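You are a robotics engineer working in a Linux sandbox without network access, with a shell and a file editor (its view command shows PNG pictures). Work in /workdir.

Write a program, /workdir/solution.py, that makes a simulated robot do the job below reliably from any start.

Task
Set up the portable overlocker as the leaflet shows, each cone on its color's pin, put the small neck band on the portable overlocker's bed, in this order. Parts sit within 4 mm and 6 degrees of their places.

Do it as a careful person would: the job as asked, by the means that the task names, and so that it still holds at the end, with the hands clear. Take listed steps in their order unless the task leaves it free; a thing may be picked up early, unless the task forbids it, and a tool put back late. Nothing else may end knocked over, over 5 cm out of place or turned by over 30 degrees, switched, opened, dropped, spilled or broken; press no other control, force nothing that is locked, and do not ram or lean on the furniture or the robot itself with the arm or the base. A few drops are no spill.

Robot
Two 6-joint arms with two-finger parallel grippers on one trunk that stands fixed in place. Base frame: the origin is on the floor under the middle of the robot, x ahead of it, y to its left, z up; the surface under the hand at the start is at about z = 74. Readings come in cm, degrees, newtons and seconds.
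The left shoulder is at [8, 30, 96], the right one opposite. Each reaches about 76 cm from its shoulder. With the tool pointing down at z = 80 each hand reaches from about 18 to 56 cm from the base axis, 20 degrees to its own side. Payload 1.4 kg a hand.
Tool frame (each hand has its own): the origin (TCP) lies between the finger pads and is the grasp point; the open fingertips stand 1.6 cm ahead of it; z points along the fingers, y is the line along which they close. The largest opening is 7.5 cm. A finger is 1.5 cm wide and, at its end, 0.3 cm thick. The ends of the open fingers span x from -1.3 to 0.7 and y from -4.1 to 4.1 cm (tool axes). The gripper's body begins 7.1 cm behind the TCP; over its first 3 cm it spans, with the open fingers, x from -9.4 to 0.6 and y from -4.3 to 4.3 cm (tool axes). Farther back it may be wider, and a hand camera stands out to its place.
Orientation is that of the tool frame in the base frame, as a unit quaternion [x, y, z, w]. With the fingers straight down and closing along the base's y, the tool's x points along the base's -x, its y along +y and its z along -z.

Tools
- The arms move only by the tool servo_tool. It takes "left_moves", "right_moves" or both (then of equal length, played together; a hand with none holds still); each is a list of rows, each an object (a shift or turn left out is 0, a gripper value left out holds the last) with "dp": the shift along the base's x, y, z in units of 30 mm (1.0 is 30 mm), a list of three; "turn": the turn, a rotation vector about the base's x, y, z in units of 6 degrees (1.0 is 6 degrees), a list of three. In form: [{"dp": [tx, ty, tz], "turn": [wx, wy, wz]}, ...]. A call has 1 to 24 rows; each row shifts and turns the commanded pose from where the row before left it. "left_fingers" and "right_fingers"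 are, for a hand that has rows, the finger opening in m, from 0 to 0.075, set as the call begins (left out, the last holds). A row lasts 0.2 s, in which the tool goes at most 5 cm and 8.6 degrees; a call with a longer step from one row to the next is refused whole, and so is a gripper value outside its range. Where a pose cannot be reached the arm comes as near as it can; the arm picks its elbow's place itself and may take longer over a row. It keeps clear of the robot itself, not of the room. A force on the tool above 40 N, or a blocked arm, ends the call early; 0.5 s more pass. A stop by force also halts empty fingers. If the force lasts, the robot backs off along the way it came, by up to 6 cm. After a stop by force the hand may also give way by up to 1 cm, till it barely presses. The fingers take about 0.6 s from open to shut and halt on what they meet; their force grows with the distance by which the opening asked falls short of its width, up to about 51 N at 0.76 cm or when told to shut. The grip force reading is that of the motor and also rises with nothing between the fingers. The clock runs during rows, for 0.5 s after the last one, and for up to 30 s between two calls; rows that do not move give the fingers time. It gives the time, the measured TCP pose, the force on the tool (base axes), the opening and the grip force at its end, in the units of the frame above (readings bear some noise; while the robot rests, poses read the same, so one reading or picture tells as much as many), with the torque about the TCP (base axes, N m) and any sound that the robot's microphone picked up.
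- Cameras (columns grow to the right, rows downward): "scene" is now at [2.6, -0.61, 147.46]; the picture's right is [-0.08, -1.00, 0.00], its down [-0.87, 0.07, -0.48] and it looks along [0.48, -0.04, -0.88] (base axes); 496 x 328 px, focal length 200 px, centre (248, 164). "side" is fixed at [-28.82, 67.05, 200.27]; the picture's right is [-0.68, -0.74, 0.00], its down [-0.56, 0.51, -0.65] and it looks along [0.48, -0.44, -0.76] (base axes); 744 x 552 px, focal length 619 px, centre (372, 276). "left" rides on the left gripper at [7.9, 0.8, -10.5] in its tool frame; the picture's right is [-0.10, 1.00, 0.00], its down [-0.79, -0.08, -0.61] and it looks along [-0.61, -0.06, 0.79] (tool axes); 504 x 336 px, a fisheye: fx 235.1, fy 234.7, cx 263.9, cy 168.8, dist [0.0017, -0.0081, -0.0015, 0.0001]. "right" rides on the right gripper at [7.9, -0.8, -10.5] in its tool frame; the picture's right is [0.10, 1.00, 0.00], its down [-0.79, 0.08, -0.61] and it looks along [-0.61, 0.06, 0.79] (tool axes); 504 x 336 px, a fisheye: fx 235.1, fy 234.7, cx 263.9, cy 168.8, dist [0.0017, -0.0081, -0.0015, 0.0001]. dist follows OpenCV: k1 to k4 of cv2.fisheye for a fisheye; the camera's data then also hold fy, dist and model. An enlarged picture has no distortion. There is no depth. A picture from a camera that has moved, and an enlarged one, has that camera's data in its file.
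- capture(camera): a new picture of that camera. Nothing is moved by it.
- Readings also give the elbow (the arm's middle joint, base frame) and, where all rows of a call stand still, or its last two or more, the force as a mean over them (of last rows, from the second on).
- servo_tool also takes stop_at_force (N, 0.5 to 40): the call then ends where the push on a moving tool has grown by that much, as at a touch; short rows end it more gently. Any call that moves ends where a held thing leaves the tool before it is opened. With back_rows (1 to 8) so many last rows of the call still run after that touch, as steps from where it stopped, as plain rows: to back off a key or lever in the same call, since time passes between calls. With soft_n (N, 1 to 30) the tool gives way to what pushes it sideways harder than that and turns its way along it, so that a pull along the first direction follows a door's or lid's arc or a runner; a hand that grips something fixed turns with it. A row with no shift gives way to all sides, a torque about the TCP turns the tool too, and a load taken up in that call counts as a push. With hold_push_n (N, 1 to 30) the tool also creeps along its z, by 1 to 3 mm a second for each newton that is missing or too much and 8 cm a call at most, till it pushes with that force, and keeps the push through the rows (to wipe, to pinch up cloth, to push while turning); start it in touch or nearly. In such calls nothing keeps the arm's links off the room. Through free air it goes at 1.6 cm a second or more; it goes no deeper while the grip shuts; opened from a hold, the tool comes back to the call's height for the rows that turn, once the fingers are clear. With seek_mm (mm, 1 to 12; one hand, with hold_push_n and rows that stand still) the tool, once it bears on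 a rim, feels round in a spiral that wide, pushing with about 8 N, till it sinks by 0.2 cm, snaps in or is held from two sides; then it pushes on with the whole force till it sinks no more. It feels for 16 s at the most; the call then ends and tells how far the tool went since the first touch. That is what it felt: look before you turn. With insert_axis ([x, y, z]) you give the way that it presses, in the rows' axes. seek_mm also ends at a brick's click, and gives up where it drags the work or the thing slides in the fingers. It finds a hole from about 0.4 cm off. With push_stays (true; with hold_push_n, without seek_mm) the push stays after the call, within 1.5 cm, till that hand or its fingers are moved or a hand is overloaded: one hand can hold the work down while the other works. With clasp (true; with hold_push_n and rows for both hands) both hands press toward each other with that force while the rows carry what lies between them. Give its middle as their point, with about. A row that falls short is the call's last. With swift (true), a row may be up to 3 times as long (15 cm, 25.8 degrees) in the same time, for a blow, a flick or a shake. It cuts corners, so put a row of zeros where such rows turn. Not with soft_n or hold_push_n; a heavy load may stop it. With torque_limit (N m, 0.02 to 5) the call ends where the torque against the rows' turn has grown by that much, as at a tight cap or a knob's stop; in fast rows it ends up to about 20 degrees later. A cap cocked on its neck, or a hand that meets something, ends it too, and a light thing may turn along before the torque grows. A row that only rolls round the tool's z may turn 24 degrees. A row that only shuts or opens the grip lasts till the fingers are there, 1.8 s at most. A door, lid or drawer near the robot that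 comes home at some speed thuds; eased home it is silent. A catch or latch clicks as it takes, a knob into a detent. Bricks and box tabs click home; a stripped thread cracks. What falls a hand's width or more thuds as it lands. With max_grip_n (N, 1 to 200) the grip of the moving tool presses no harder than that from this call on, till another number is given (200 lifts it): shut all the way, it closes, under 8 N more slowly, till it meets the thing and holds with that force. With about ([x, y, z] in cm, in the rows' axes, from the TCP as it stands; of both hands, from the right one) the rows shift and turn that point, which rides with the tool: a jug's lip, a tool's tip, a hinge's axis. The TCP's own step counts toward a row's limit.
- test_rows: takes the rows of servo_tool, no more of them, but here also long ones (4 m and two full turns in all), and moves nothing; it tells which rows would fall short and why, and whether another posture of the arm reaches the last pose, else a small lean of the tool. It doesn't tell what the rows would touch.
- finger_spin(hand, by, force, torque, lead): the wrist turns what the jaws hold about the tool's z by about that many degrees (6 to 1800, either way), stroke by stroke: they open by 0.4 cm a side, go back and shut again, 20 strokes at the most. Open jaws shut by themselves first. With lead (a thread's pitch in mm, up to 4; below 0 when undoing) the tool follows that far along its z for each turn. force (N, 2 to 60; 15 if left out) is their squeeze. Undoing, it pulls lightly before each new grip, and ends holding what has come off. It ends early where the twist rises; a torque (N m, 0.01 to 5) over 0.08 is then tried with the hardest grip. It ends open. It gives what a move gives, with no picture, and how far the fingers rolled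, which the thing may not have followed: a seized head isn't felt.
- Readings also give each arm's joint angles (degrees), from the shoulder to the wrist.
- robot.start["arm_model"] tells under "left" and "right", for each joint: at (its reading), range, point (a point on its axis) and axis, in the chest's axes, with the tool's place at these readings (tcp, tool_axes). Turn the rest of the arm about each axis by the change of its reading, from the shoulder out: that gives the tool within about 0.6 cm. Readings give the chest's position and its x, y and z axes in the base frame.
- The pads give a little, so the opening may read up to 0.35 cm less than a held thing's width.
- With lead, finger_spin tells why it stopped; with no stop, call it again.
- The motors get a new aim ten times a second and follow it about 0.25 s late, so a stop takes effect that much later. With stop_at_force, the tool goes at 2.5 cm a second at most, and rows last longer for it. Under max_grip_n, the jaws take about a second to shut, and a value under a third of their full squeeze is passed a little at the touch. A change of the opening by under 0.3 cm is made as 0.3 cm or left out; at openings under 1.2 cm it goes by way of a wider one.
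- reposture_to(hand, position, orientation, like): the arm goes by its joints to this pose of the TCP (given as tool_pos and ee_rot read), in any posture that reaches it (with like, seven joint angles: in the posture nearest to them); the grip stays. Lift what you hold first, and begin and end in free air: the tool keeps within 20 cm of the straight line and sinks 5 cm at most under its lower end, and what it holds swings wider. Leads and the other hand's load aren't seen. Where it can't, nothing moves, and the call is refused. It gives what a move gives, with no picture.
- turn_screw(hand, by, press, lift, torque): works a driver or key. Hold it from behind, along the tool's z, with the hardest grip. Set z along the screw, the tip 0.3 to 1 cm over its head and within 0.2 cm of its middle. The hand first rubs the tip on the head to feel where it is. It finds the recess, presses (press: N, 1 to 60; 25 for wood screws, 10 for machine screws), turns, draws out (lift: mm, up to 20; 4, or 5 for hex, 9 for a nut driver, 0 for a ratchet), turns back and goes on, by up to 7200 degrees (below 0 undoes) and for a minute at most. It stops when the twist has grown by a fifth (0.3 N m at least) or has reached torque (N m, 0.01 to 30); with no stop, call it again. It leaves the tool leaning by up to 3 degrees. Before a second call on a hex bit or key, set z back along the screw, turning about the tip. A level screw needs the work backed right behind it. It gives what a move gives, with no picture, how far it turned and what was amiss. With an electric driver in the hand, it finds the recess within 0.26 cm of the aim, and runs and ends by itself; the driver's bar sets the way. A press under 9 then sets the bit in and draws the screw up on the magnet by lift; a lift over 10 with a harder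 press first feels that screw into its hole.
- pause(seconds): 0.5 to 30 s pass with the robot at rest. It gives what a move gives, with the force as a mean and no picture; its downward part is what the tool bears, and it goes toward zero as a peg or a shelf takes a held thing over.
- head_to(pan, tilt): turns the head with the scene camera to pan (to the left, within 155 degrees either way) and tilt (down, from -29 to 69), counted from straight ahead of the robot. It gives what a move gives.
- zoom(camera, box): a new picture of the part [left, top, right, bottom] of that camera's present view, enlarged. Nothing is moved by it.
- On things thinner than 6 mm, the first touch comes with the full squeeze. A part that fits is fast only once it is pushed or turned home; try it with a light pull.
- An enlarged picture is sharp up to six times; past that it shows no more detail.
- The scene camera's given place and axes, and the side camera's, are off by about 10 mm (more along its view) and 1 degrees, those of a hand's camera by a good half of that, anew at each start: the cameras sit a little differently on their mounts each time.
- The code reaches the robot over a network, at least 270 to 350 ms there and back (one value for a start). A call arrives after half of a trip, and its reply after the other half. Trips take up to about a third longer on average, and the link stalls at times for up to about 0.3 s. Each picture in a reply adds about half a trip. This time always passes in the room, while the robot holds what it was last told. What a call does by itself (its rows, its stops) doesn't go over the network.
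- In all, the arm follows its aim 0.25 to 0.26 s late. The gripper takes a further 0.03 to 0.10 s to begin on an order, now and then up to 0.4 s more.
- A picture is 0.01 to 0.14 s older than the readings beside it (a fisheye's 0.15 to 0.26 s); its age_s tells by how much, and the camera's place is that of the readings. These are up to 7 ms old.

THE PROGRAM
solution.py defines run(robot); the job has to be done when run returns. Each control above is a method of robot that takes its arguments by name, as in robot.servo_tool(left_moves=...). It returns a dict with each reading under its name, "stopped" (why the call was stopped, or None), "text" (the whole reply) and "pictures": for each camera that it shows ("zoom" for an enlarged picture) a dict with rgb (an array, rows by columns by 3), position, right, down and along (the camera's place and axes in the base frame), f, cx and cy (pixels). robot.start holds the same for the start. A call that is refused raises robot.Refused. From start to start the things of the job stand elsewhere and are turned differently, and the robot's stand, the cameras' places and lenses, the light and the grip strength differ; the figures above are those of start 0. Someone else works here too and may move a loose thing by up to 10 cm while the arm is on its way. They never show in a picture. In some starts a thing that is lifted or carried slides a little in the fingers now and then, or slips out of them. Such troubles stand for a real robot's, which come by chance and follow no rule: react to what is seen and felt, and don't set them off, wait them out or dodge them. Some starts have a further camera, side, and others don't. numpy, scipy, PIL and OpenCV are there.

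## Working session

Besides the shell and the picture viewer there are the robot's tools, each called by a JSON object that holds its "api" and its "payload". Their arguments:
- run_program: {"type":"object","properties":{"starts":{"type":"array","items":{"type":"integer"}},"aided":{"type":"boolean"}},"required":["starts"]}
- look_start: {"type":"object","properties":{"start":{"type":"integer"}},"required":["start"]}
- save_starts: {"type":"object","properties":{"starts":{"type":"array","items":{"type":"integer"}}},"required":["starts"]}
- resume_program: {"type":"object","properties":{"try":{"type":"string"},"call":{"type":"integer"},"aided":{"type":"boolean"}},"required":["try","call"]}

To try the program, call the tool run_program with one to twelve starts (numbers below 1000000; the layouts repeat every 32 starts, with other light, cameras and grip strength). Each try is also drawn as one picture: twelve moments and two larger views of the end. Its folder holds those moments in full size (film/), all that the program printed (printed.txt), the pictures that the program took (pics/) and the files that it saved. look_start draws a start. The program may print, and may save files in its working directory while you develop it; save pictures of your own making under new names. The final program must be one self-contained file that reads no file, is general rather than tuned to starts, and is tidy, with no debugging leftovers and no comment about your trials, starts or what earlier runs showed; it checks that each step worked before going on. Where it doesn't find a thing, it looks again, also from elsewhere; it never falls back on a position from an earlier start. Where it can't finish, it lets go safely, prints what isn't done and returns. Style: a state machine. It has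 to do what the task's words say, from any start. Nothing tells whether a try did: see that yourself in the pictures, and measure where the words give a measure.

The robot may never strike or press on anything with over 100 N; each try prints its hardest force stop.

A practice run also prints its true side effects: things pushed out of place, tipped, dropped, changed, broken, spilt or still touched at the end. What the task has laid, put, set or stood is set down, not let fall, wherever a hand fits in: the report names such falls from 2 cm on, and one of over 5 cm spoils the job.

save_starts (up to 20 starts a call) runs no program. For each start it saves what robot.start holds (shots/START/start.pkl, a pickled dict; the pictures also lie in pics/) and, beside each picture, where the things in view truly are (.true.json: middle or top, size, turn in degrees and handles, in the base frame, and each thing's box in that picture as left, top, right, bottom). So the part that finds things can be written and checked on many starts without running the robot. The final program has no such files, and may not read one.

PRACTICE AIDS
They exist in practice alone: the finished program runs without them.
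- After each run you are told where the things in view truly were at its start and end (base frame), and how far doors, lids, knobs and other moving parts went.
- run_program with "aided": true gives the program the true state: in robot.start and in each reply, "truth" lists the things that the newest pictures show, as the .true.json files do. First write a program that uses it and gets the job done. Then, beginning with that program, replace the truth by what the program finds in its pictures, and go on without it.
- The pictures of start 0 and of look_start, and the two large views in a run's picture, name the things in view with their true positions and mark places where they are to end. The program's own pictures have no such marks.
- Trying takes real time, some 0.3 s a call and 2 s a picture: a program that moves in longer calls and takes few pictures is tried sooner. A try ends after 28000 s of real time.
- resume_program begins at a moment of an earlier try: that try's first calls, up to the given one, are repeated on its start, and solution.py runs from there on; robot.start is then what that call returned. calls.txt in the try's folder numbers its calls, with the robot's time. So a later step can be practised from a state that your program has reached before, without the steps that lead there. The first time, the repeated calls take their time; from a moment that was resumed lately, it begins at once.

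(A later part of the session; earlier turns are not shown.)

```bash
cd /workdir && cat src/f_parts.py src/g_plan.py
```

```text
# --------------------------------------------------------------------------- how each thing is taken

class Grasp:
    """A tool pose in a part's frame; the fingers meet it at width and come with gap to spare on each side.

    Its cost counts always, its sway only when the part is seated with it.
    """

    def __init__(self, spot, R, width, cost, gap=1.0, finger_point=(-0.1, 0, 1.1), sway=0.0):
        self.pose = Pose(spot - R @ finger_point, R)
        self.width, self.cost, self.sway = width, cost, sway
        self.opening = min(width + 2 * gap, MAX_OPENING)

    def at(self, pose):
        """The same grasp as it truly came about."""
        other = copy(self)
        other.pose = pose
        return other


class Kind:
    """What all parts of one sort have in common.

    It is known by the shape that shows most of its colour; falls are the turns by which it may lie otherwise than upright.
    A part with a stand cannot stand upright without it.
    """

    def __init__(self, shapes, turns, grasps, lift, squeeze, showy=0, falls=(), stand=None):
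        self.body, self.grasps, self.lift, self.squeeze = Body(shapes), grasps, lift, squeeze
        self.round, self.stand = turns > 2, stand
        self.symmetries = about(2, np.arange(turns) * 360 / turns)
        low, high = self.body.bounds()
        self.middle, self.skin = (low + high) / 2, skin_points(self.body)
        self.showy, self.colour = shapes[showy], shapes[showy].colour
        self.rests = [Pose(-min(self.skin @ R[2]) * Z, R) for R in map(spin, [0 * Z, *falls])]

    def turnings(self, rest, step):
        """The distinct orientations of a rest, in steps about the vertical."""
        period = 360 if 1 < rest.tilt < 179 else step if self.round else 180
        return about(2, np.arange(0, period, step)) @ rest.R


def skin_points(body):
    """Points spread over the body's edges and sides."""
    eyes = 500 * np.array([X, Y, X + Y, X - Y, Z + 0.01 * X])
    points = np.vstack([s.outline(eye)[:, :3] for s in body.shapes if s.weight for eye in eyes])
    chosen, room = [], np.full(len(points), np.inf)
    while room.max() > 1.1:
        chosen.append(points[room.argmax()])
        room = np.minimum(room, np.linalg.norm(points - chosen[-1], axis=1))
    return np.array(chosen)


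def lean_cost(tilt, best):
    return ((tilt - best) / 60) ** 2


def holder_kind():
    grasps = [Grasp(1.75 * Z, aimed(0, tilt), 3.3, lean_cost(tilt, 15), 0.9) for tilt in range(-90, 91, 10)]
    return Kind(holder_shapes(), 36, grasps, 3.0, 15, 1, [110.6 * X, 180 * X])


def cone_kind(colour):
    grasps = [Grasp(height * Z, aimed(0, tilt), width, lean_cost(tilt, 25) + cost, 0.9)
              for height, width, cost in ((7.6, 4.5, 0), (5.2, 4.95, 0.5)) for tilt in range(-80, 91, 10)]
    return Kind(cone_shapes(colour), 36, grasps, 3.0, 20, falls=[95.5 * X])


def extension_kind():
    grasps = [Grasp((x, 0, 6.2), aimed(0, tilt), 5.5, lean_cost(tilt, 10) + abs(x) / 2, 0.9,
                    (0.6 if tilt >= 0 else -0.45, 0, FINGER_TIP))
              for x in (0, -2) for tilt in range(-40, 51, 10)]
    return Kind(extension_shapes(), 2, grasps, 3.0, 45)


def catcher_kind():
    grasps = [Grasp((x, y, 2.8), aimed(0, tilt), 0.25, lean_cost(tilt, 15) + abs(x) / 6, 0.7)
              for x in (0, -1.5, -3) for y in (-2.12, 2.12) for tilt in range(-40, 61, 10)]
    grasps += [Grasp((x, y, 2.9), aimed(90, tilt), 0.25, lean_cost(tilt, 15) + 0.8 + abs(y) / 2, 0.7)
               for x in (-5.37, 5.37) for y in (0, -0.5) for tilt in range(-40, 51, 5)]
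    return Kind(catcher_shapes(), 2, grasps, 3.0, 30)


def tree_kind():
    grasps = [Grasp((x, 0, 27.9), aimed(0, tilt), 1.4, lean_cost(tilt, 30) + abs(x) / 3, 1.1, (-0.3, 0, 0.8), 4.0)
              for x in (0, -2.6) for tilt in range(-40, 81, 10)]
    grasps += [Grasp(height * Z, aimed(yaw, tilt), width, lean_cost(tilt, 70) + cost, 1.0, (-0.4, 0, depth))
               for height, width, depth, cost in ((15.0, 1.45, 0.3, 0), (12.0, 0.9, 0.7, 0.5))
               for yaw in range(0, 180, 10) for tilt in (55, 62, 69, 76, 83, 90)]
    return Kind(tree_shapes(), 2, grasps, 5.5, 45, 5, stand=block_shapes())


def band_kind():
    grasps = [Grasp(0.35 * Z, aimed(0, tilt), 0.6, lean_cost(tilt, 5), 3.45, (0.2, 0, FINGER_TIP)) for tilt in range(-20, 31, 10)]
    return Kind(band_shapes(), 2, grasps, 6.0, 45)


# --------------------------------------------------------------------------- planning

FAR = 3.0  # clearance beyond this counts for nothing


class Reach:
    """One arm's geometry: its true tool pose is its reading plus error modes whose sizes are learnt on the way."""

    def __init__(self, side):
        self.side = side
        count = Posture(side, np.zeros(6)).error_modes().shape[-1]
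        self.errors, self.doubt = np.zeros(count), np.eye(count)

    def true_poses(self, posture):
        twists = posture.error_modes() @ self.errors
        return posture.p + twists[:, :3], spins(twists[:, 3:]) @ posture.R

    def joints_to(self, p, R):
        """The joint readings at which the tool truly has these poses, and their room to their limits."""
        joints, room = joints_for(self.side, p, R)
        for _ in range(2):
            twists = Posture(self.side, joints).error_modes() @ self.errors
            joints, room = joints_for(self.side, p - twists[:, :3], spins(-twists[:, 3:]) @ R)
        return joints, room

    def balls(self, joints, opening, load=None):
        """Centres and radii of the links, the hand and the points of its load, for each row of joints."""
        posture = Posture(self.side, joints)
        p, R = self.true_poses(posture)
        hand = hand_balls(self.side, round(opening, 1))
        if load is not None:
            hand = np.vstack([hand, np.c_[load, np.zeros(len(load))]])
        centres = p[:, None] + hand[:, :3] @ R.transpose(0, 2, 1)
        return np.concatenate([posture.link_balls(), centres], 1), np.r_[LINK_RADII, hand[:, 3]]

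    def body(self, joints, opening):
        """The arm as an obstacle to the other one."""
        centres, radii = self.balls(joints, opening)
        chosen = radii > 0.35
        return Body([Balls(centres[0, chosen], radii[chosen] + 1.0)])

    def clearance(self, joints, opening, obstacles, load=None, part=None):
        """The least gap to the obstacles and the arm's own foot; a part may lie closer, between the fingers."""
        centres, radii = self.balls(joints, opening, load)
        posture = Posture(self.side, joints)
        points, sizes = centres.reshape(-1, 3), np.tile(radii, len(centres))
        distances = sizes + FAR
        for body in obstacles:
            body.limit(points, distances)
        if part is not None:
            own = sizes + FAR
            part.limit(points, own)
            distances = np.minimum(distances, own + np.where(sizes < 0.7, 0.5, 0))
        gaps = (distances - sizes).reshape(len(centres), -1).min(1)
        foot = np.tile(arm_base(self.side), (len(centres), 1, 1))
        own = np.concatenate([foot, foot - 7 * Z, centres[:, :3]], 1)
        hand = np.arange(len(radii)) >= len(LINK_RADII) - 4
        apart = np.linalg.norm(centres[:, hand, None] - own[:, None], axis=-1) - radii[hand, None] - 6.0
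        radius = ((posture.wrist - arm_base(self.side)) * posture.outward).sum(1)
        return np.min([gaps, apart.min((1, 2)), radius - 9], axis=0)


class Site:
    """A tool pose at a part, with the way by which the open hand comes or leaves."""

    def __init__(self, tool, way, cost):
        self.tool, self.way, self.cost = tool, way, cost


APPROACH = 7.0


def best_site(reach, kind, grasp, pose, rise, obstacles):
    """The best way to have the grasp on a part at this pose, such that it can rise by so much in the hand."""
    frames = pose.R @ kind.symmetries
    p, R = pose.p + frames @ grasp.pose.p, frames @ grasp.pose.R
    if joints_for(reach.side, p, R)[1].max() < -8:
        return None
    joints, room = reach.joints_to(p, R)
    raised, raised_room = reach.joints_to(p + rise * Z, R)
    room = np.minimum(room, raised_room)
    keep = np.flatnonzero(room > 1)
    if not len(keep):
        return None
    part = kind.body.at(pose)
    gap = reach.clearance(joints[keep], grasp.opening, obstacles, part=part)
    keep, gap = keep[gap > 0.1], gap[gap > 0.1]
    if not len(keep):
        return None
    p, R, joints, raised, room = p[keep], R[keep], joints[keep], raised[keep], room[keep]
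    for share in (0.3, 0.65, 1.0):
        gap = np.minimum(gap, reach.clearance(joints + share * (raised - joints), grasp.width, obstacles) - 0.2 * share)
    best = None
    for way in (-R[:, :, 2], unit(Z - R[:, :, 2]), np.tile(Z, (len(p), 1))):
        away, away_room = reach.joints_to(p + APPROACH * way, R)
        least = gap
        for share in (0.15, 0.35, 0.65, 1.0):
            along = reach.joints_to(p + share * APPROACH * way, R)[0]
            least = np.minimum(least, reach.clearance(along, grasp.opening, obstacles, part=part) - 0.3 * share)
        slack = np.minimum(room, away_room)
        cost = (3 * ramp(least, 1.3, 0.1) ** 2 + 0.3 * ramp(least, FAR, 0) + 2 * ramp(slack, 14, 1) ** 2
                + 0.6 * (joints[:, 4] / 80) ** 2 + 0.3 * (joints[:, 5] / 110) ** 2)
        cost[(least < 0.1) | (slack < 1)] = np.inf
        k = cost.argmin()
        if cost[k] < (best.cost if best else np.inf):
            best = Site(Pose(p[k], R[k]), APPROACH * way[k], cost[k])
    return best


class Hold:
    """An arm's grasp on a part at one site; without a site the part is in the hand already."""

    def __init__(self, arm, grasp, site, cost):
        self.arm, self.grasp, self.site, self.cost = arm, grasp, site, cost

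    def body(self):
        """The arm as it stands at the site."""
        joints = self.arm.joints_to(self.site.tool.p[None], self.site.tool.R[None])[0]
        return self.arm.body(joints, self.grasp.opening)


class Leg:
    """What is done in one grasp: the part is taken by the pick and brought to the target, at the place.

    The target is its seat, a spot on the table, or a pose in the air where the taker takes it over.
    """

    def __init__(self, pick, target, place, cost, final=False, taker=None):
        self.arm, self.grasp, self.pick = pick.arm, pick.grasp, pick.site
        self.target, self.place, self.cost, self.final, self.taker = target, place, cost, final, taker


class Planner:
    """Plans how a part gets from where it is to its seat, over which it needs room to rise."""

    def __init__(self, arms, kind, start, goal, rise, obstacles, held=None):
        self.arms, self.kind, self.obstacles, self.held = arms, kind, obstacles, held
        self.start, self.goal, self.rise = start, goal, rise
        self.options = [(arm, grasp) for grasp in sorted(kind.grasps, key=lambda g: g.cost) for arm in arms]
        self.pick, self.place = lru_cache(None)(self.pick), lru_cache(None)(self.place)

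    def hold(self, arm, grasp, pose, rise, cost, others=()):
        site = best_site(arm, self.kind, grasp, pose, rise, [*self.obstacles, *others])
        return site and Hold(arm, grasp, site, cost + site.cost)

    def pick(self, arm, grasp):
        return self.held or self.hold(arm, grasp, self.start, self.kind.lift, grasp.cost)

    def place(self, arm, grasp):
        return self.hold(arm, grasp, self.goal, self.rise, grasp.sway)

    def direct(self):
        best = None
        for arm, grasp in [(self.held.arm, self.held.grasp)] if self.held else self.options:
            bound = best.cost if best else np.inf
            pick = grasp.cost + grasp.sway < bound and self.pick(arm, grasp)
            place = pick and pick.cost + grasp.sway < bound and self.place(arm, grasp)
            if place and pick.cost + place.cost < bound:
                best = Leg(pick, self.goal, place.site, pick.cost + place.cost, final=True)
        return best

    def few(self, find, extra):
        """The cheapest few holds of each arm at each width, with grasps that differ."""
        chosen = []
        for hold in sorted(filter(None, (find(*option) for option in self.options)), key=lambda h: h.cost + extra(h)):
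            own = [h.grasp.pose for h in chosen if h.arm is hold.arm and h.grasp.width == hold.grasp.width]
            if len(own) < 5 and all(norm(hold.grasp.pose.twist_to(pose) * [6, 6, 6, 1, 1, 1]) > 17 for pose in own):
                chosen.append(Hold(hold.arm, hold.grasp, hold.site, hold.cost + extra(hold)))
        return chosen

    def cheapest(self, holds, pose, rise, bound, others=()):
        """The best of these holds that also serves at the pose, and how it does, if cheaper than bound."""
        best = None
        for hold in holds:
            there = hold.cost < bound and self.hold(hold.arm, hold.grasp, pose, rise, hold.cost, others)
            if there and there.cost < bound:
                best, bound = (hold, there), there.cost
        return best or (None, None)

    def detour(self, stops, aloft, bound):
        """The first leg of the best plan with a change of grasp at one of the stops, if cheaper than bound."""
        picks = [self.held] if self.held else self.few(self.pick, lambda hold: 0)
        places = self.few(self.place, lambda hold: hold.grasp.cost)
        best, rise = None, 0.0 if aloft else self.kind.lift
        for stop, taker in product(stops, self.arms):
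            takes = [hold for hold in places if hold.arm is taker]
            gives = [hold for hold in picks if not (aloft and hold.arm is taker)]
            if not takes or not gives:
                continue
            pick, down = self.cheapest(gives, stop, rise, bound - takes[0].cost)
            up = down and self.cheapest(takes, stop, rise, bound - down.cost, [down.body()] if aloft else [])[1]
            if up and aloft:
                down = self.hold(pick.arm, pick.grasp, stop, rise, pick.cost, [up.body()])
            if up and down and down.cost + up.cost < bound:
                bound = down.cost + up.cost
                best = Leg(pick, stop, down.site, bound + DETOUR_COST, taker=up if aloft else None)
        return best

    def plan(self, table_stops, air_stops):
        best = self.direct()
        for stops, aloft in ((table_stops, False), (air_stops, True)):
            if not best or best.cost > 4.5 + 3 * (not best.final):
                best = self.detour(stops, aloft, best.cost - DETOUR_COST if best else np.inf) or best
        return best


DETOUR_COST = 1.0
JOINT_TRAVEL = np.array([0.7, 0.7, 0.6, 0.4, 0.3, 0.2])  # roughly the hand's way in cm per degree
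PATH_MARGIN = 2.0


def travel(a, b):
    return np.linalg.norm((a - b) * JOINT_TRAVEL, axis=-1)


class Course:
    """The search for joint waypoints from start to goal that keep clear of the obstacles."""

    def __init__(self, reach, start, goal, opening, obstacles, load):
        self.side, self.ends, self.margin = reach.side, np.array([start, goal]), PATH_MARGIN
        self.clearance = lambda joints: reach.clearance(joints, opening, obstacles, load)
        self.end_gaps = self.clearance(self.ends)

    def free_share(self, a, b):
        """How much of the way from a to b is clear; near the ends less room has to do."""
        count = int(travel(a, b)) + 1
        joints = a + np.outer(np.arange(1, count + 1) / count, b - a)
        needed = (self.end_gaps + 0.12 * travel(joints[:, None], self.ends)).min(1) - 0.15
        blocked = self.clearance(joints) < np.minimum(needed, self.margin)
        return blocked.argmax() / count if blocked.any() else 1.0

    def passable(self, a, b):
        return self.free_share(a, b) == 1

    def arches(self):
        """Ways that go up, across and down, the shortest first."""
        ends, paths = Posture(self.side, self.ends), []
        for rise, back, level in product((4, 8, 13, 19, 26, 34), (0, 8), (0, 1)):
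            heights = rise + level * (ends.p[:, 2].max() - ends.p[:, 2])
            shifts = np.outer(heights, Z) - back * ends.outward
            (low, low_room), (high, room) = (joints_for(self.side, ends.p + k * shifts, ends.R) for k in (0.4, 1))
            if min(*low_room, *room) > 3:
                paths.append(np.array([self.ends[0], low[0], high[0], high[1], low[1], self.ends[1]]))
        return sorted(paths, key=lambda path: travel(path[1:], path[:-1]).sum())

    def grown(self, generator, tries):
        """A way where two random trees from the ends meet, or None."""
        wide = np.array([35, 45, 45, 50, 35, 30])
        low, high = np.maximum(self.ends.min(0) - wide, JOINT_LOW + 4), np.minimum(self.ends.max(0) + wide, JOINT_HIGH - 4)
        low[2] = max(low[2], 32)
        trees = [[[end]] for end in self.ends]
        for turn in range(tries):
            target, joined = generator.uniform(low, high), []
            for tree in trees[::1 if turn % 2 else -1]:
                branch = tree[travel(np.array([path[-1] for path in tree]), target).argmin()]
                share = self.free_share(branch[-1], target)
                target = branch[-1] + (1 if share == 1 else 0.7 * share) * (target - branch[-1])
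                if travel(branch[-1], target) < 1 and share < 1:
                    break
                tree.append(branch + [target])
                joined.append(share == 1)
            if joined[1:] == [True]:
                return trees[0][-1] + trees[1][-1][-2::-1]
        return None

    def shortened(self, path, generator, tries):
        path = list(path)
        for _ in range(tries):
            if len(path) > 2:
                i, j = np.sort(generator.choice(len(path) - 1, 2, replace=False))
                a, b = (path[k] + np.clip(generator.uniform(-0.5, 1.5), 0, 1) * (path[k + 1] - path[k]) for k in (i, j))
                if self.passable(a, b):
                    path = path[:i + 1] + [a, b] + path[j + 1:]
                    path = path[:1] + [q for p, q in zip(path, path[1:]) if travel(p, q) > 1e-6]
        return path

    def find(self):
        for path in [self.ends, *self.arches()]:
            if all(self.passable(path[k], path[k + 1]) for k in np.argsort(-travel(path[1:], path[:-1]))):
                return list(path)
        generator = np.random.default_rng(0)
        for self.margin in (PATH_MARGIN, PATH_MARGIN / 2):
            path = self.grown(generator, 700)
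            if path is not None:
                return self.shortened(path, generator, 40)
        return None
```

```bash
cd /workdir && cat src/h_survey.py src/c_vision.py
```

```text
# --------------------------------------------------------------------------- finding things in the scene camera's view

TABLE_TOP, BOARD = 74.0, 0.8


def peaks(share, radius, count):
    """Pixels at the middles of the thickest patches, a radius apart."""
    heap = cv2.GaussianBlur(share[::2, ::2].astype(np.float32), (0, 0), radius / 5)
    floor, found = max(0.3 * heap.max(), 0.02), []
    while len(found) < count and heap.max() > floor:
        spot = cv2.minMaxLoc(heap)[3]
        found.append(2 * np.array(spot))
        cv2.circle(heap, spot, radius // 2, 0, -1)
    return found


def patches(mask, least):
    """The pixels of each connected patch of at least this size, the largest first."""
    _, labels, stats, _ = cv2.connectedComponentsWithStats(mask.astype(np.uint8))
    areas = stats[1:, cv2.CC_STAT_AREA]
    return [np.argwhere(labels == k + 1)[:, ::-1] for k in np.argsort(-areas) if areas[k] >= least]


def grown(mask, radius):
    return cv2.distanceTransform(1 - mask.astype(np.uint8), cv2.DIST_L2, 3) <= radius


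def opened(mask, radius):
    """The part of the mask that is at least twice the radius wide."""
    return grown(~grown(~mask, radius), radius)


def closed(mask, radius):
    return ~opened(~mask, radius)


def table_in(picture):
    """The table top's ranges in x and y."""
    wood = opened((picture.colour('wood') > 0.5) & (picture.value > 0.3), 3)
    x, y, _ = picture.on_level(patches(wood, 0)[0], TABLE_TOP).T
    near, far = np.percentile(x[np.abs(y) < 30], [0.5, 99.7])
    return np.array([(near, far), np.percentile(y[np.abs(x - far + 8) < 6], [0.3, 99.7])])


def over_table(picture, table, height=0.0):
    """A mask of the pixels that show what lies over the table at this height."""
    rows, columns = picture.free.shape
    spots = picture.on_level(np.dstack(np.meshgrid(np.arange(1, columns, 3), np.arange(1, rows, 3))), TABLE_TOP + height)
    inside = ((spots[..., :2] > table[:, 0]) & (spots[..., :2] < table[:, 1])).all(2)
    return cv2.resize(inside.astype(np.uint8), (columns, rows), interpolation=cv2.INTER_NEAREST) > 0


def likely_poses(picture, body, guesses, span, turn, others):
    """Scores and poses, the best first: each guess slid and turned until its colours fill its outline."""
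    slides = np.linspace(-span, span, 11)
    twists = np.array([(x, y, 0, 0, 0, w) for x in slides for y in slides for w in {-turn, 0, turn}])
    results = []
    for guess in guesses:
        pivot = guess(np.mean(body.bounds(), 0))
        edges = Edges(picture, body.at(guess), others, pivot)
        if len(edges) > 10:
            width = np.clip(0.2 * span * np.median(np.linalg.norm(edges.motion_across[:, :2], axis=1)), 2, 7)
            scores = edges.contrast(twists, width) / (edges.weights[~edges.crease].sum() + 8)
            results.append((scores.max(), guess.moved(twists[scores.argmax()], pivot)))
    return sorted(results, key=lambda result: -result[0])


def find_machine(picture, machine):
    """The machine's fit, searched round the teal patches."""
    head = np.array([0.2, -19.5, 24])
    spots = picture.on_level(peaks(picture.colour('teal'), 60, 3), TABLE_TOP + head[2])
    guesses = [upright(spot, yaw) @ Pose(-head) for spot in spots for yaw in range(0, 360, 12)]
    fits = []
    for _, pose in likely_poses(picture, machine, guesses, 4.0, 4, [])[:4]:
        fits.append(fit_pose(machine.at(pose), [picture], spread(1.5, (1.2, 1.2, 3)), pivot=pose(MACHINE_MIDDLE)))
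    return max(fits, key=lambda fit: fit.quality, default=None)


def likeness(picture, kind, fit, others):
    """How well a fitted part agrees with the picture: by its edges, and by its colour within."""
    inside = picture.silhouette(Body([Hull(kind.showy.pieces[0])], fit.pose))
    pixels = np.argwhere(inside)[:, ::-1][::7]
    if len(pixels) < 5:
        return 0.0
    centre = fit.pose((kind.showy.low + kind.showy.high) / 2)
    points = picture.pose.p + picture.rays(pixels) * norm(centre - picture.pose.p)
    seen = ~np.any([body.hides(points, picture.pose.p) for body in [*others, *picture.blockers]], axis=0)
    fill = picture.colour(kind.colour)[pixels[seen, 1], pixels[seen, 0]].sum() / (seen.sum() + 0.1 * len(seen))
    return fit.quality * float(ramp(fill, 0.15, 0.6))


def resting_doubt(kind, pose, shift, turn, tilt):
    """The covariance of a part that lies on the table or a board."""
    doubt = spread((shift, shift, 0.4), (tilt, tilt, turn))
    flat = turned(np.diag([1, 1, 1, 1, 1, 0.01 if kind.round else 1]), pose.R)
    return flat @ doubt @ flat


def sight(picture, kind, pose, others, shift=0.5):
    """The likeness and pose of a part that is expected near this pose."""
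    tilt = 5 if kind.round else 1
    fit = fit_pose(kind.body.at(pose), [picture], resting_doubt(kind, pose, shift, 4, tilt), others, pose(kind.middle))
    return likeness(picture, kind, fit, others) * (1.0 if pose.tilt < 45 else 0.85 ** (len(kind.rests) - 1)), fit.pose


def sightings(picture, kind, table, open_area, others, count):
    """Likenesses and poses, the best first, of where parts of this kind may lie in the open area."""
    mark = (kind.showy.low + kind.showy.high) / 2
    sizes = np.sort(kind.showy.high - kind.showy.low)
    scale = picture.f[0] / (picture.pose.p[2] - TABLE_TOP - mark[2])
    share = picture.colour(kind.colour)
    share = share * (open_area & ~opened(closed(share * open_area > 0.3, 6), 0.65 * scale * norm(sizes[:2])))
    guesses = []
    for rest in kind.rests:
        height = BOARD / 2 + rest(mark)[2]
        for spot in peaks(share * over_table(picture, table, height), int(np.clip(4 * sizes[2], 24, 45)), 20):
            guesses += [Pose(picture.on_level(spot, TABLE_TOP + height) - R @ mark, R) for R in kind.turnings(rest, 15)]
    found = []
    for _, pose in likely_poses(picture, kind.body, guesses, np.clip(0.3 * sizes[2], 1.5, 3.5), 5, others):
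        near = [(score, other) for score, other in found if norm(pose(mark) - other(mark)) < 2]
        if not any(score > 0.75 or angle_between(pose.R[:, 2], other.R[:, 2]) < 60 for score, other in near):
            found.append(sight(picture, kind, pose, others))
        if len(found) >= 4 + 5 * count or sum(score > 0.75 for score, _ in found) >= count:
            break
    return sorted(found, key=lambda result: -result[0])


def heap_over(picture, pixels, slope):
    """A hull for an unknown thing that fills these pixels and rises from its near foot at this slope."""
    eye = picture.pose.p
    edge = cv2.convexHull(pixels)[:, 0]
    edge = np.vstack([a + np.outer(midpoints(int(norm(b - a)) + 1), b - a) for a, b in zip(edge, np.roll(edge, -1, 0))])
    feet = picture.on_level(edge, TABLE_TOP)
    bearing, radius = np.arctan2(*(feet - eye).T[1::-1]), np.hypot(*(feet - eye).T[:2])
    nearest = np.where(np.abs(bearing[:, None] - bearing) < 0.01, radius, np.inf).min(1)
    share = slope * (radius - nearest) / (eye[2] - TABLE_TOP + slope * radius)
    return Body([Hull(np.vstack([feet[::12] - Z, (feet + share[:, None] * (eye - feet))[::12]]))])


def clutter_in(picture, table, open_area):
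    """The pixels of each thing on the table that is neither wood nor a known part."""
    inner = table + [1.5, -1.5]
    backdrop = Body([Box(inner[0, 1] + np.array([-1, 0]), inner[1], (TABLE_TOP, TABLE_TOP + 32))])
    behind = picture.silhouette(backdrop) & (picture.value > 0.5)
    area, glare = open_area & (over_table(picture, inner) | behind), picture.rgb.max(2) >= CLIPPED
    odd = (picture.colour('wood') < 0.3) & ~glare & area
    odd |= closed(odd, 14) & glare & area
    within = over_table(picture, inner + [[6, 0], [0, 0]])
    return [pixels for pixels in patches(opened(closed(opened(odd, 1), 5), 7), 900) if within[tuple(pixels.T[::-1])].sum() > 300]


def bare_spots(picture, table, open_area):
    """Points of the table top, a centimetre apart, and how far each is from anything but bare table."""
    red, green, _ = cv2.split(cv2.GaussianBlur(picture.image, (0, 0), 2) + 1)
    wood = (picture.colour('wood', 2) > 0.5) & open_area
    bare = wood & (green / red > np.median((green / red)[wood & over_table(picture, table)]) - 0.055)
    x, y = np.meshgrid(np.arange(*table[0]), np.arange(*table[1]))
    points = np.dstack([x, y, 0 * x + TABLE_TOP])
    free = np.pad(Picture.sample(bare.astype(np.uint8), picture.project(points)), 1)
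    return points.reshape(-1, 3), cv2.distanceTransform(free, cv2.DIST_L2, 3)[1:-1, 1:-1].ravel()


# --------------------------------------------------------------------------- pictures

CONE_COLOURS = ('blue', 'green', 'red', 'yellow')
COLOUR_NAMES = CONE_COLOURS + ('teal', 'white', 'grey', 'dark', 'metal', 'lit')
HUES = {  # hue, its half range and the least saturation
    'blue': (218, 18, 0.36), 'green': (137, 20, 0.28), 'red': (356, 12, 0.36), 'yellow': (50, 11, 0.52),
    'teal': (178, 19, 0.22), 'wood': (37, 18, 0.15)}


def ramp(value, zero, one):
    return np.clip((value - zero) / (one - zero), 0, 1)


CLIPPED = 248


def white_in(rgb):
    """The colour of well-lit white in a picture that shows some."""
    pixels = np.asarray(rgb)[::2, ::2].reshape(-1, 3) + 1.0
    least = pixels.min(1)
    low, high = np.percentile(least, [95, 99])
    white = np.median(pixels[(least >= low) & (least <= high)], 0)
    for _ in range(3):
        shade = pixels / white
        plain = pixels[(np.ptp(shade, axis=1) < 0.13 * shade.max(1)) & (shade.min(1) > 0.6) & (pixels.max(1) < CLIPPED)]
        if len(plain) > 100:
            cast = np.median(plain / plain.mean(1, keepdims=True), 0)
            white = cast * white.min() / cast.min()
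    return white


def round_kernel(radius):
    return cv2.getStructuringElement(cv2.MORPH_ELLIPSE, (2 * radius + 1,) * 2)


class Picture:
    """A camera picture with its place in the room and its white-balanced colour classes."""

    def __init__(self, data, white=None):
        self.rgb = np.asarray(data['rgb'])
        self.f = np.array([data['f'], data.get('fy', data['f'])], float)
        self.c = np.array([data['cx'], data['cy']], float) - 0.5
        self.dist = data.get('dist')
        u, _, v = np.linalg.svd(np.array([data['right'], data['down'], data['along']], float).T)
        self.given = self.pose = Pose(data['position'], u @ v)
        self.image = cv2.GaussianBlur(self.rgb.astype(np.float32), (0, 0), 0.6)
        self.free = np.ones(self.rgb.shape[:2], np.uint8)
        self.free[:2], self.free[-2:], self.free[:, :2], self.free[:, -2:] = 0, 0, 0, 0
        if self.dist is not None:
            rows, columns = np.indices(self.free.shape)
            self.free[np.hypot(columns - self.c[0], rows - self.c[1]) > 1.06 * self.f[0]] = 0
        self.white = np.asarray(white_in(self.rgb) if white is None else white, np.float32)
        self.hue, self.saturation, self.value = cv2.split(cv2.cvtColor((self.image + 2) / self.white, cv2.COLOR_RGB2HSV))
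        self.blockers, self.classes = [], {}

    def colour(self, name, blur=0.0):
        """How much each pixel looks like the colour, from 0 to 1."""
        if (name, blur) not in self.classes:
            if blur:
                share = cv2.GaussianBlur(self.colour(name), (0, 0), blur)
            elif name in HUES:
                hue, spread, least = HUES[name]
                share = (ramp(np.abs(wrap(self.hue - hue)), spread + 4, spread - 4)
                         * ramp(self.saturation, least - 0.07, least + 0.07) * ramp(self.value, 0.1, 0.2))
            elif name == 'white':
                share = ramp(self.saturation, 0.32, 0.2) * ramp(self.value, 0.36, 0.6) * (1 - self.colour('wood'))
            elif name == 'grey':
                cold = ramp(np.abs(wrap(self.hue - 215)), 70, 40)
                bright = ramp(self.value - 0.2 * cold * ramp(self.saturation, 0.02, 0.08), 0.75, 0.9)
                share = (ramp(self.saturation - 0.1 * cold, 0.28, 0.16) * ramp(self.value, 0.08, 0.22)
                         * (1 - 0.6 * bright) * (1 - self.colour('wood')))
            elif name == 'dark':
                share = ramp(self.value, 0.5, 0.28) * ramp(self.saturation * self.value, 0.2, 0.1)
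            elif name == 'lit':
                share = ramp(self.value / cv2.GaussianBlur(self.value, (0, 0), 3), 0.98, 1.07)
            else:
                share = np.full_like(self.hue, 0.5)
            self.classes[name, blur] = share.astype(np.float32)
        return self.classes[name, blur]

    def bend(self, angle):
        k, square = self.dist, angle * angle
        return 1 + square * (k[0] + square * (k[1] + square * (k[2] + square * k[3])))

    def project(self, points):
        local = self.pose.local(points)
        if self.dist is None:
            return local[..., :2] / np.maximum(local[..., 2:], 0.05) * self.f + self.c
        radius = np.maximum(np.hypot(local[..., 0], local[..., 1]), 1e-9)
        angle = np.minimum(np.arctan2(radius, local[..., 2]), 1.6)
        return local[..., :2] * (angle * self.bend(angle) / radius)[..., None] * self.f + self.c

    def rays(self, pixels):
        flat = (np.asarray(pixels, float) - self.c) / self.f
        if self.dist is None:
            return unit(np.concatenate([flat, np.ones_like(flat[..., :1])], -1)) @ self.pose.R.T
        angle = radius = np.maximum(np.linalg.norm(flat, axis=-1, keepdims=True), 1e-9)
        for _ in range(4):
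            angle = radius / self.bend(angle)
        return np.concatenate([flat / radius * np.sin(angle), np.cos(angle)], -1) @ self.pose.R.T

    def on_level(self, pixels, z):
        """Where the pixels' rays meet the level plane at height z."""
        rays = self.rays(pixels)
        return self.pose.p + rays * ((z - self.pose.p[2]) / np.minimum(rays[..., 2:], -1e-3))

    @staticmethod
    def sample(image, pixels):
        pixels = np.clip(pixels, -9, 9999).astype(np.float32)
        flat = pixels.reshape(-1, 1, 2) if pixels.ndim != 3 else pixels
        return cv2.remap(image, flat, None, cv2.INTER_LINEAR).reshape(pixels.shape[:-1] + image.shape[2:])

    def shows(self, pixels):
        return self.sample(self.free, pixels) > 0 if len(pixels) else np.zeros(0, bool)

    def silhouette(self, body, margin=0):
        """A mask of the pixels that the body covers."""
        mask = np.zeros_like(self.free)
        for piece in (piece for shape in body.solids for piece in shape.pieces):
            points = body.pose(piece)
            points = points[self.pose.local(points)[:, 2] > 0.5]
            if len(points) > 2:
                hull = cv2.convexHull((8 * np.clip(self.project(points), -4000, 4000)).round().astype(np.int32))
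                cv2.fillConvexPoly(mask, hull, 1, shift=3)
        return cv2.dilate(mask, round_kernel(margin)) > 0


# --------------------------------------------------------------------------- fitting models to pictures

class Edges:
    """The outline samples of a body that a picture should show."""

    def __init__(self, picture, body, others, pivot):
        eye = picture.pose.p
        rows, colours = body.outline(eye)
        keep = np.flatnonzero(rows[:, 9])
        pixels = picture.project(rows[keep, :3])
        lengths = np.linalg.norm(picture.project(rows[keep, :3] + rows[keep, 3:6]) - pixels, axis=1) * picture.shows(pixels)
        keep = keep[np.diff(np.cumsum(np.r_[0.5, np.minimum(lengths / SAMPLE_SPACING, 1)]).astype(int)) > 0]
        for blocker in [body, *others, *picture.blockers]:
            if len(keep):
                keep = keep[~blocker.hides(rows[keep, :3] + 0.04 * rows[keep, 6:9], eye)]
        self.picture, self.index, self.colours = picture, keep, colours[keep]
        self.points, self.weights, self.crease = rows[keep, :3], np.abs(rows[keep, 9]), rows[keep, 9] < 0
        self.pixels = picture.project(self.points)
        slopes = np.stack([picture.project(self.points + 0.01 * a) - self.pixels for a in np.eye(3)], -1) / 0.01
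        along = unit(np.einsum('nij,nj->ni', slopes, rows[keep, 3:6]))
        across = along[:, ::-1] * [1, -1]
        self.normals = across * np.where(np.einsum('ni,nij,nj->n', across, slopes, rows[keep, 6:9]) < 0, -1, 1)[:, None]
        turns = np.radians(np.cross((self.points - pivot)[:, None], slopes))
        self.motion = np.concatenate([slopes, turns], -1)
        self.motion_across = np.einsum('ni,nij->nj', self.normals, self.motion)

    def __len__(self):
        return len(self.index)

    def shares(self, pixels, blur=0.0, chosen=None):
        """How much each sample's pixels look like the colour that should lie within it."""
        colours = self.colours if chosen is None else self.colours[chosen]
        result = np.zeros(pixels.shape[:2], np.float32)
        for k in np.unique(colours):
            result[colours == k] = Picture.sample(self.picture.colour(COLOUR_NAMES[k], blur), pixels[colours == k])
        return result

    def contrast(self, twists, width):
        """For each twist of the body: how well its colour lies within the outline and not outside."""
        chosen = np.flatnonzero(~self.crease)
        chosen = chosen[::len(chosen) // 350 + 1]
        if not len(chosen):
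            return np.zeros(len(twists))
        pixels = self.pixels[chosen, None] + (self.motion[chosen] @ twists.T).transpose(0, 2, 1)
        step, blur = width * self.normals[chosen, None], round(0.6 * width)
        difference = self.shares(pixels - step, blur, chosen) - self.shares(pixels + step, blur, chosen)
        return self.weights[chosen] @ (difference * self.picture.shows(pixels)) * len(self) / len(chosen)

    def measure(self, reach):
        """Each sample's offset to the best edge within reach pixels, and how clear that edge is."""
        offsets = np.arange(-reach - 2.5, reach + 2.6, 0.5)
        pixels = self.pixels[:, None] + offsets[None, :, None] * self.normals[:, None]
        along = (self.normals[:, ::-1] * [1, -1])[:, None]
        profile = sum(Picture.sample(self.picture.image, pixels + k * along) for k in (-0.8, 0, 0.8)) / 3
        slope = np.linalg.norm(profile[:, 6:-4] - profile[:, 4:-6], axis=2) / self.picture.white.mean()
        before, after = np.roll(slope, 1, axis=1), np.roll(slope, -1, axis=1)
        share = self.shares(pixels)
        fitting = (0.12 + 0.88 * share[:, 1:-9]) * (1 - 0.7 * share[:, 9:-1] * share[:, 1:-9])
        fitting[self.crease] = 0.6
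        clear = ((slope > before) & (slope >= after)) * ramp(slope, 0.015, 0.13) * fitting
        clear[:, [0, -1]] = 0
        offsets = offsets[5:-5]
        rows, best = np.arange(len(self)), (clear * np.exp(-0.7 * (offsets / reach) ** 2)).argmax(1)
        a, b, c = before[rows, best], slope[rows, best], after[rows, best]
        return offsets[best] + np.clip(0.25 * (a - c) / np.minimum(a - 2 * b + c, -1e-9), -0.3, 0.3), clear[rows, best]


class Fit:
    """A body's fitted pose, the information that the pictures gave on it, and how much outline agreed."""

    def __init__(self, pose, information, agreed, expected, surprise):
        self.pose, self.information, self.agreed = pose, information, agreed
        self.quality = agreed / max(expected, 1.0)
        self.merit = self.quality - 0.004 * surprise


def spread(shift, turn):
    """Covariance of a twist from its standard deviations (one number or three each)."""
    return np.diag(np.r_[np.broadcast_to(shift, 3), np.broadcast_to(turn, 3)] ** 2)


def turned(covariance, R):
    """A twist covariance that is given in the axes R, in outer axes."""
    both = np.kron(np.eye(2), R)
    return both @ covariance @ both.T


def search_pose(body, pictures, covariance, others, pivot):
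    """Annealed random search for the twist under which the body's colours fill its outline."""
    generator, root = np.random.default_rng(0), np.linalg.cholesky(covariance)
    best, pose = np.zeros(6), body.pose
    for scale in (1.4, 0.8, 0.45, 0.25, 0.14, 0.08):
        here = pivot + (root @ best)[:3]
        views = [v for v in (Edges(p, body.at(pose), others, here) for p in pictures) if len(v)]
        if not views:
            break
        steps = np.vstack([np.zeros(6), scale * generator.standard_normal((700, 6))])
        blurs = [scale * np.median(np.linalg.norm(v.motion_across @ root, axis=1)) for v in views]
        scores = sum(v.contrast(steps @ root.T, np.clip(0.45 * b, 1.5, 7)) for v, b in zip(views, blurs))
        scores = scores - 0.004 * sum(v.weights.sum() for v in views) * ((best + steps) ** 2).sum(1)
        best = best + steps[np.argsort(-scores)[:4]].mean(0)
        pose = body.pose.moved(root @ best, pivot)
        if max(blurs) < 1.5:
            break
    return pose


def refined(body, pose, pictures, covariance, others, pivot):
    """The fit to the nearest edges, starting from this pose."""
    anchor, prior = body.pose.local(pivot), np.linalg.inv(covariance)
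    for reach in (6, 4, 3, 2):
        here = pose(anchor)
        views = [v for v in (Edges(p, body.at(pose), others, here) for p in pictures) if len(v)]
        if not views:
            return Fit(body.pose, np.zeros((6, 6)), 0.0, 0.0, 0.0)
        motion, weights = np.vstack([v.motion_across for v in views]), np.concatenate([v.weights for v in views])
        reach = min(reach, 2 + round(2 * np.sqrt(np.percentile((motion @ covariance * motion).sum(1), 80))))
        offsets, clear = (np.concatenate(x) for x in zip(*(v.measure(reach) for v in views)))
        away = np.r_[here - pivot, spin_of(pose.R @ body.pose.R.T)]
        step = np.zeros(6)
        for tolerance in np.linspace(0.6, 0.3, 4) * reach:
            trust = weights * clear / (1 + ((offsets - motion @ step) / tolerance) ** 2) ** 2
            information = (motion.T * trust) @ motion / EDGE_NOISE ** 2
            step = np.linalg.solve(information + prior, (motion.T * trust) @ offsets / EDGE_NOISE ** 2 - prior @ away)
        pose = pose.moved(step, here)
    agreed = weights @ ((np.abs(offsets - motion @ step) < 1.3) * ramp(clear, 0.1, 0.3))
    return Fit(pose, information, agreed, weights.sum(), (away + step) @ prior @ (away + step))


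def fit_pose(body, pictures, covariance, others=(), pivot=None, search=True):
    """Fits the body's outline to the pictures; its present pose and the covariance are the prior."""
    pivot = body.pose.p if pivot is None else pivot
    starts = [body.pose, search_pose(body, pictures, covariance, others, pivot)] if search else [body.pose]
    return max((refined(body, pose, pictures, covariance, others, pivot) for pose in starts), key=lambda fit: fit.merit)


SAMPLE_SPACING = 3.0  # pixels
EDGE_NOISE = 1.0  # pixels; more than one sample's scatter, since neighbours err together
```

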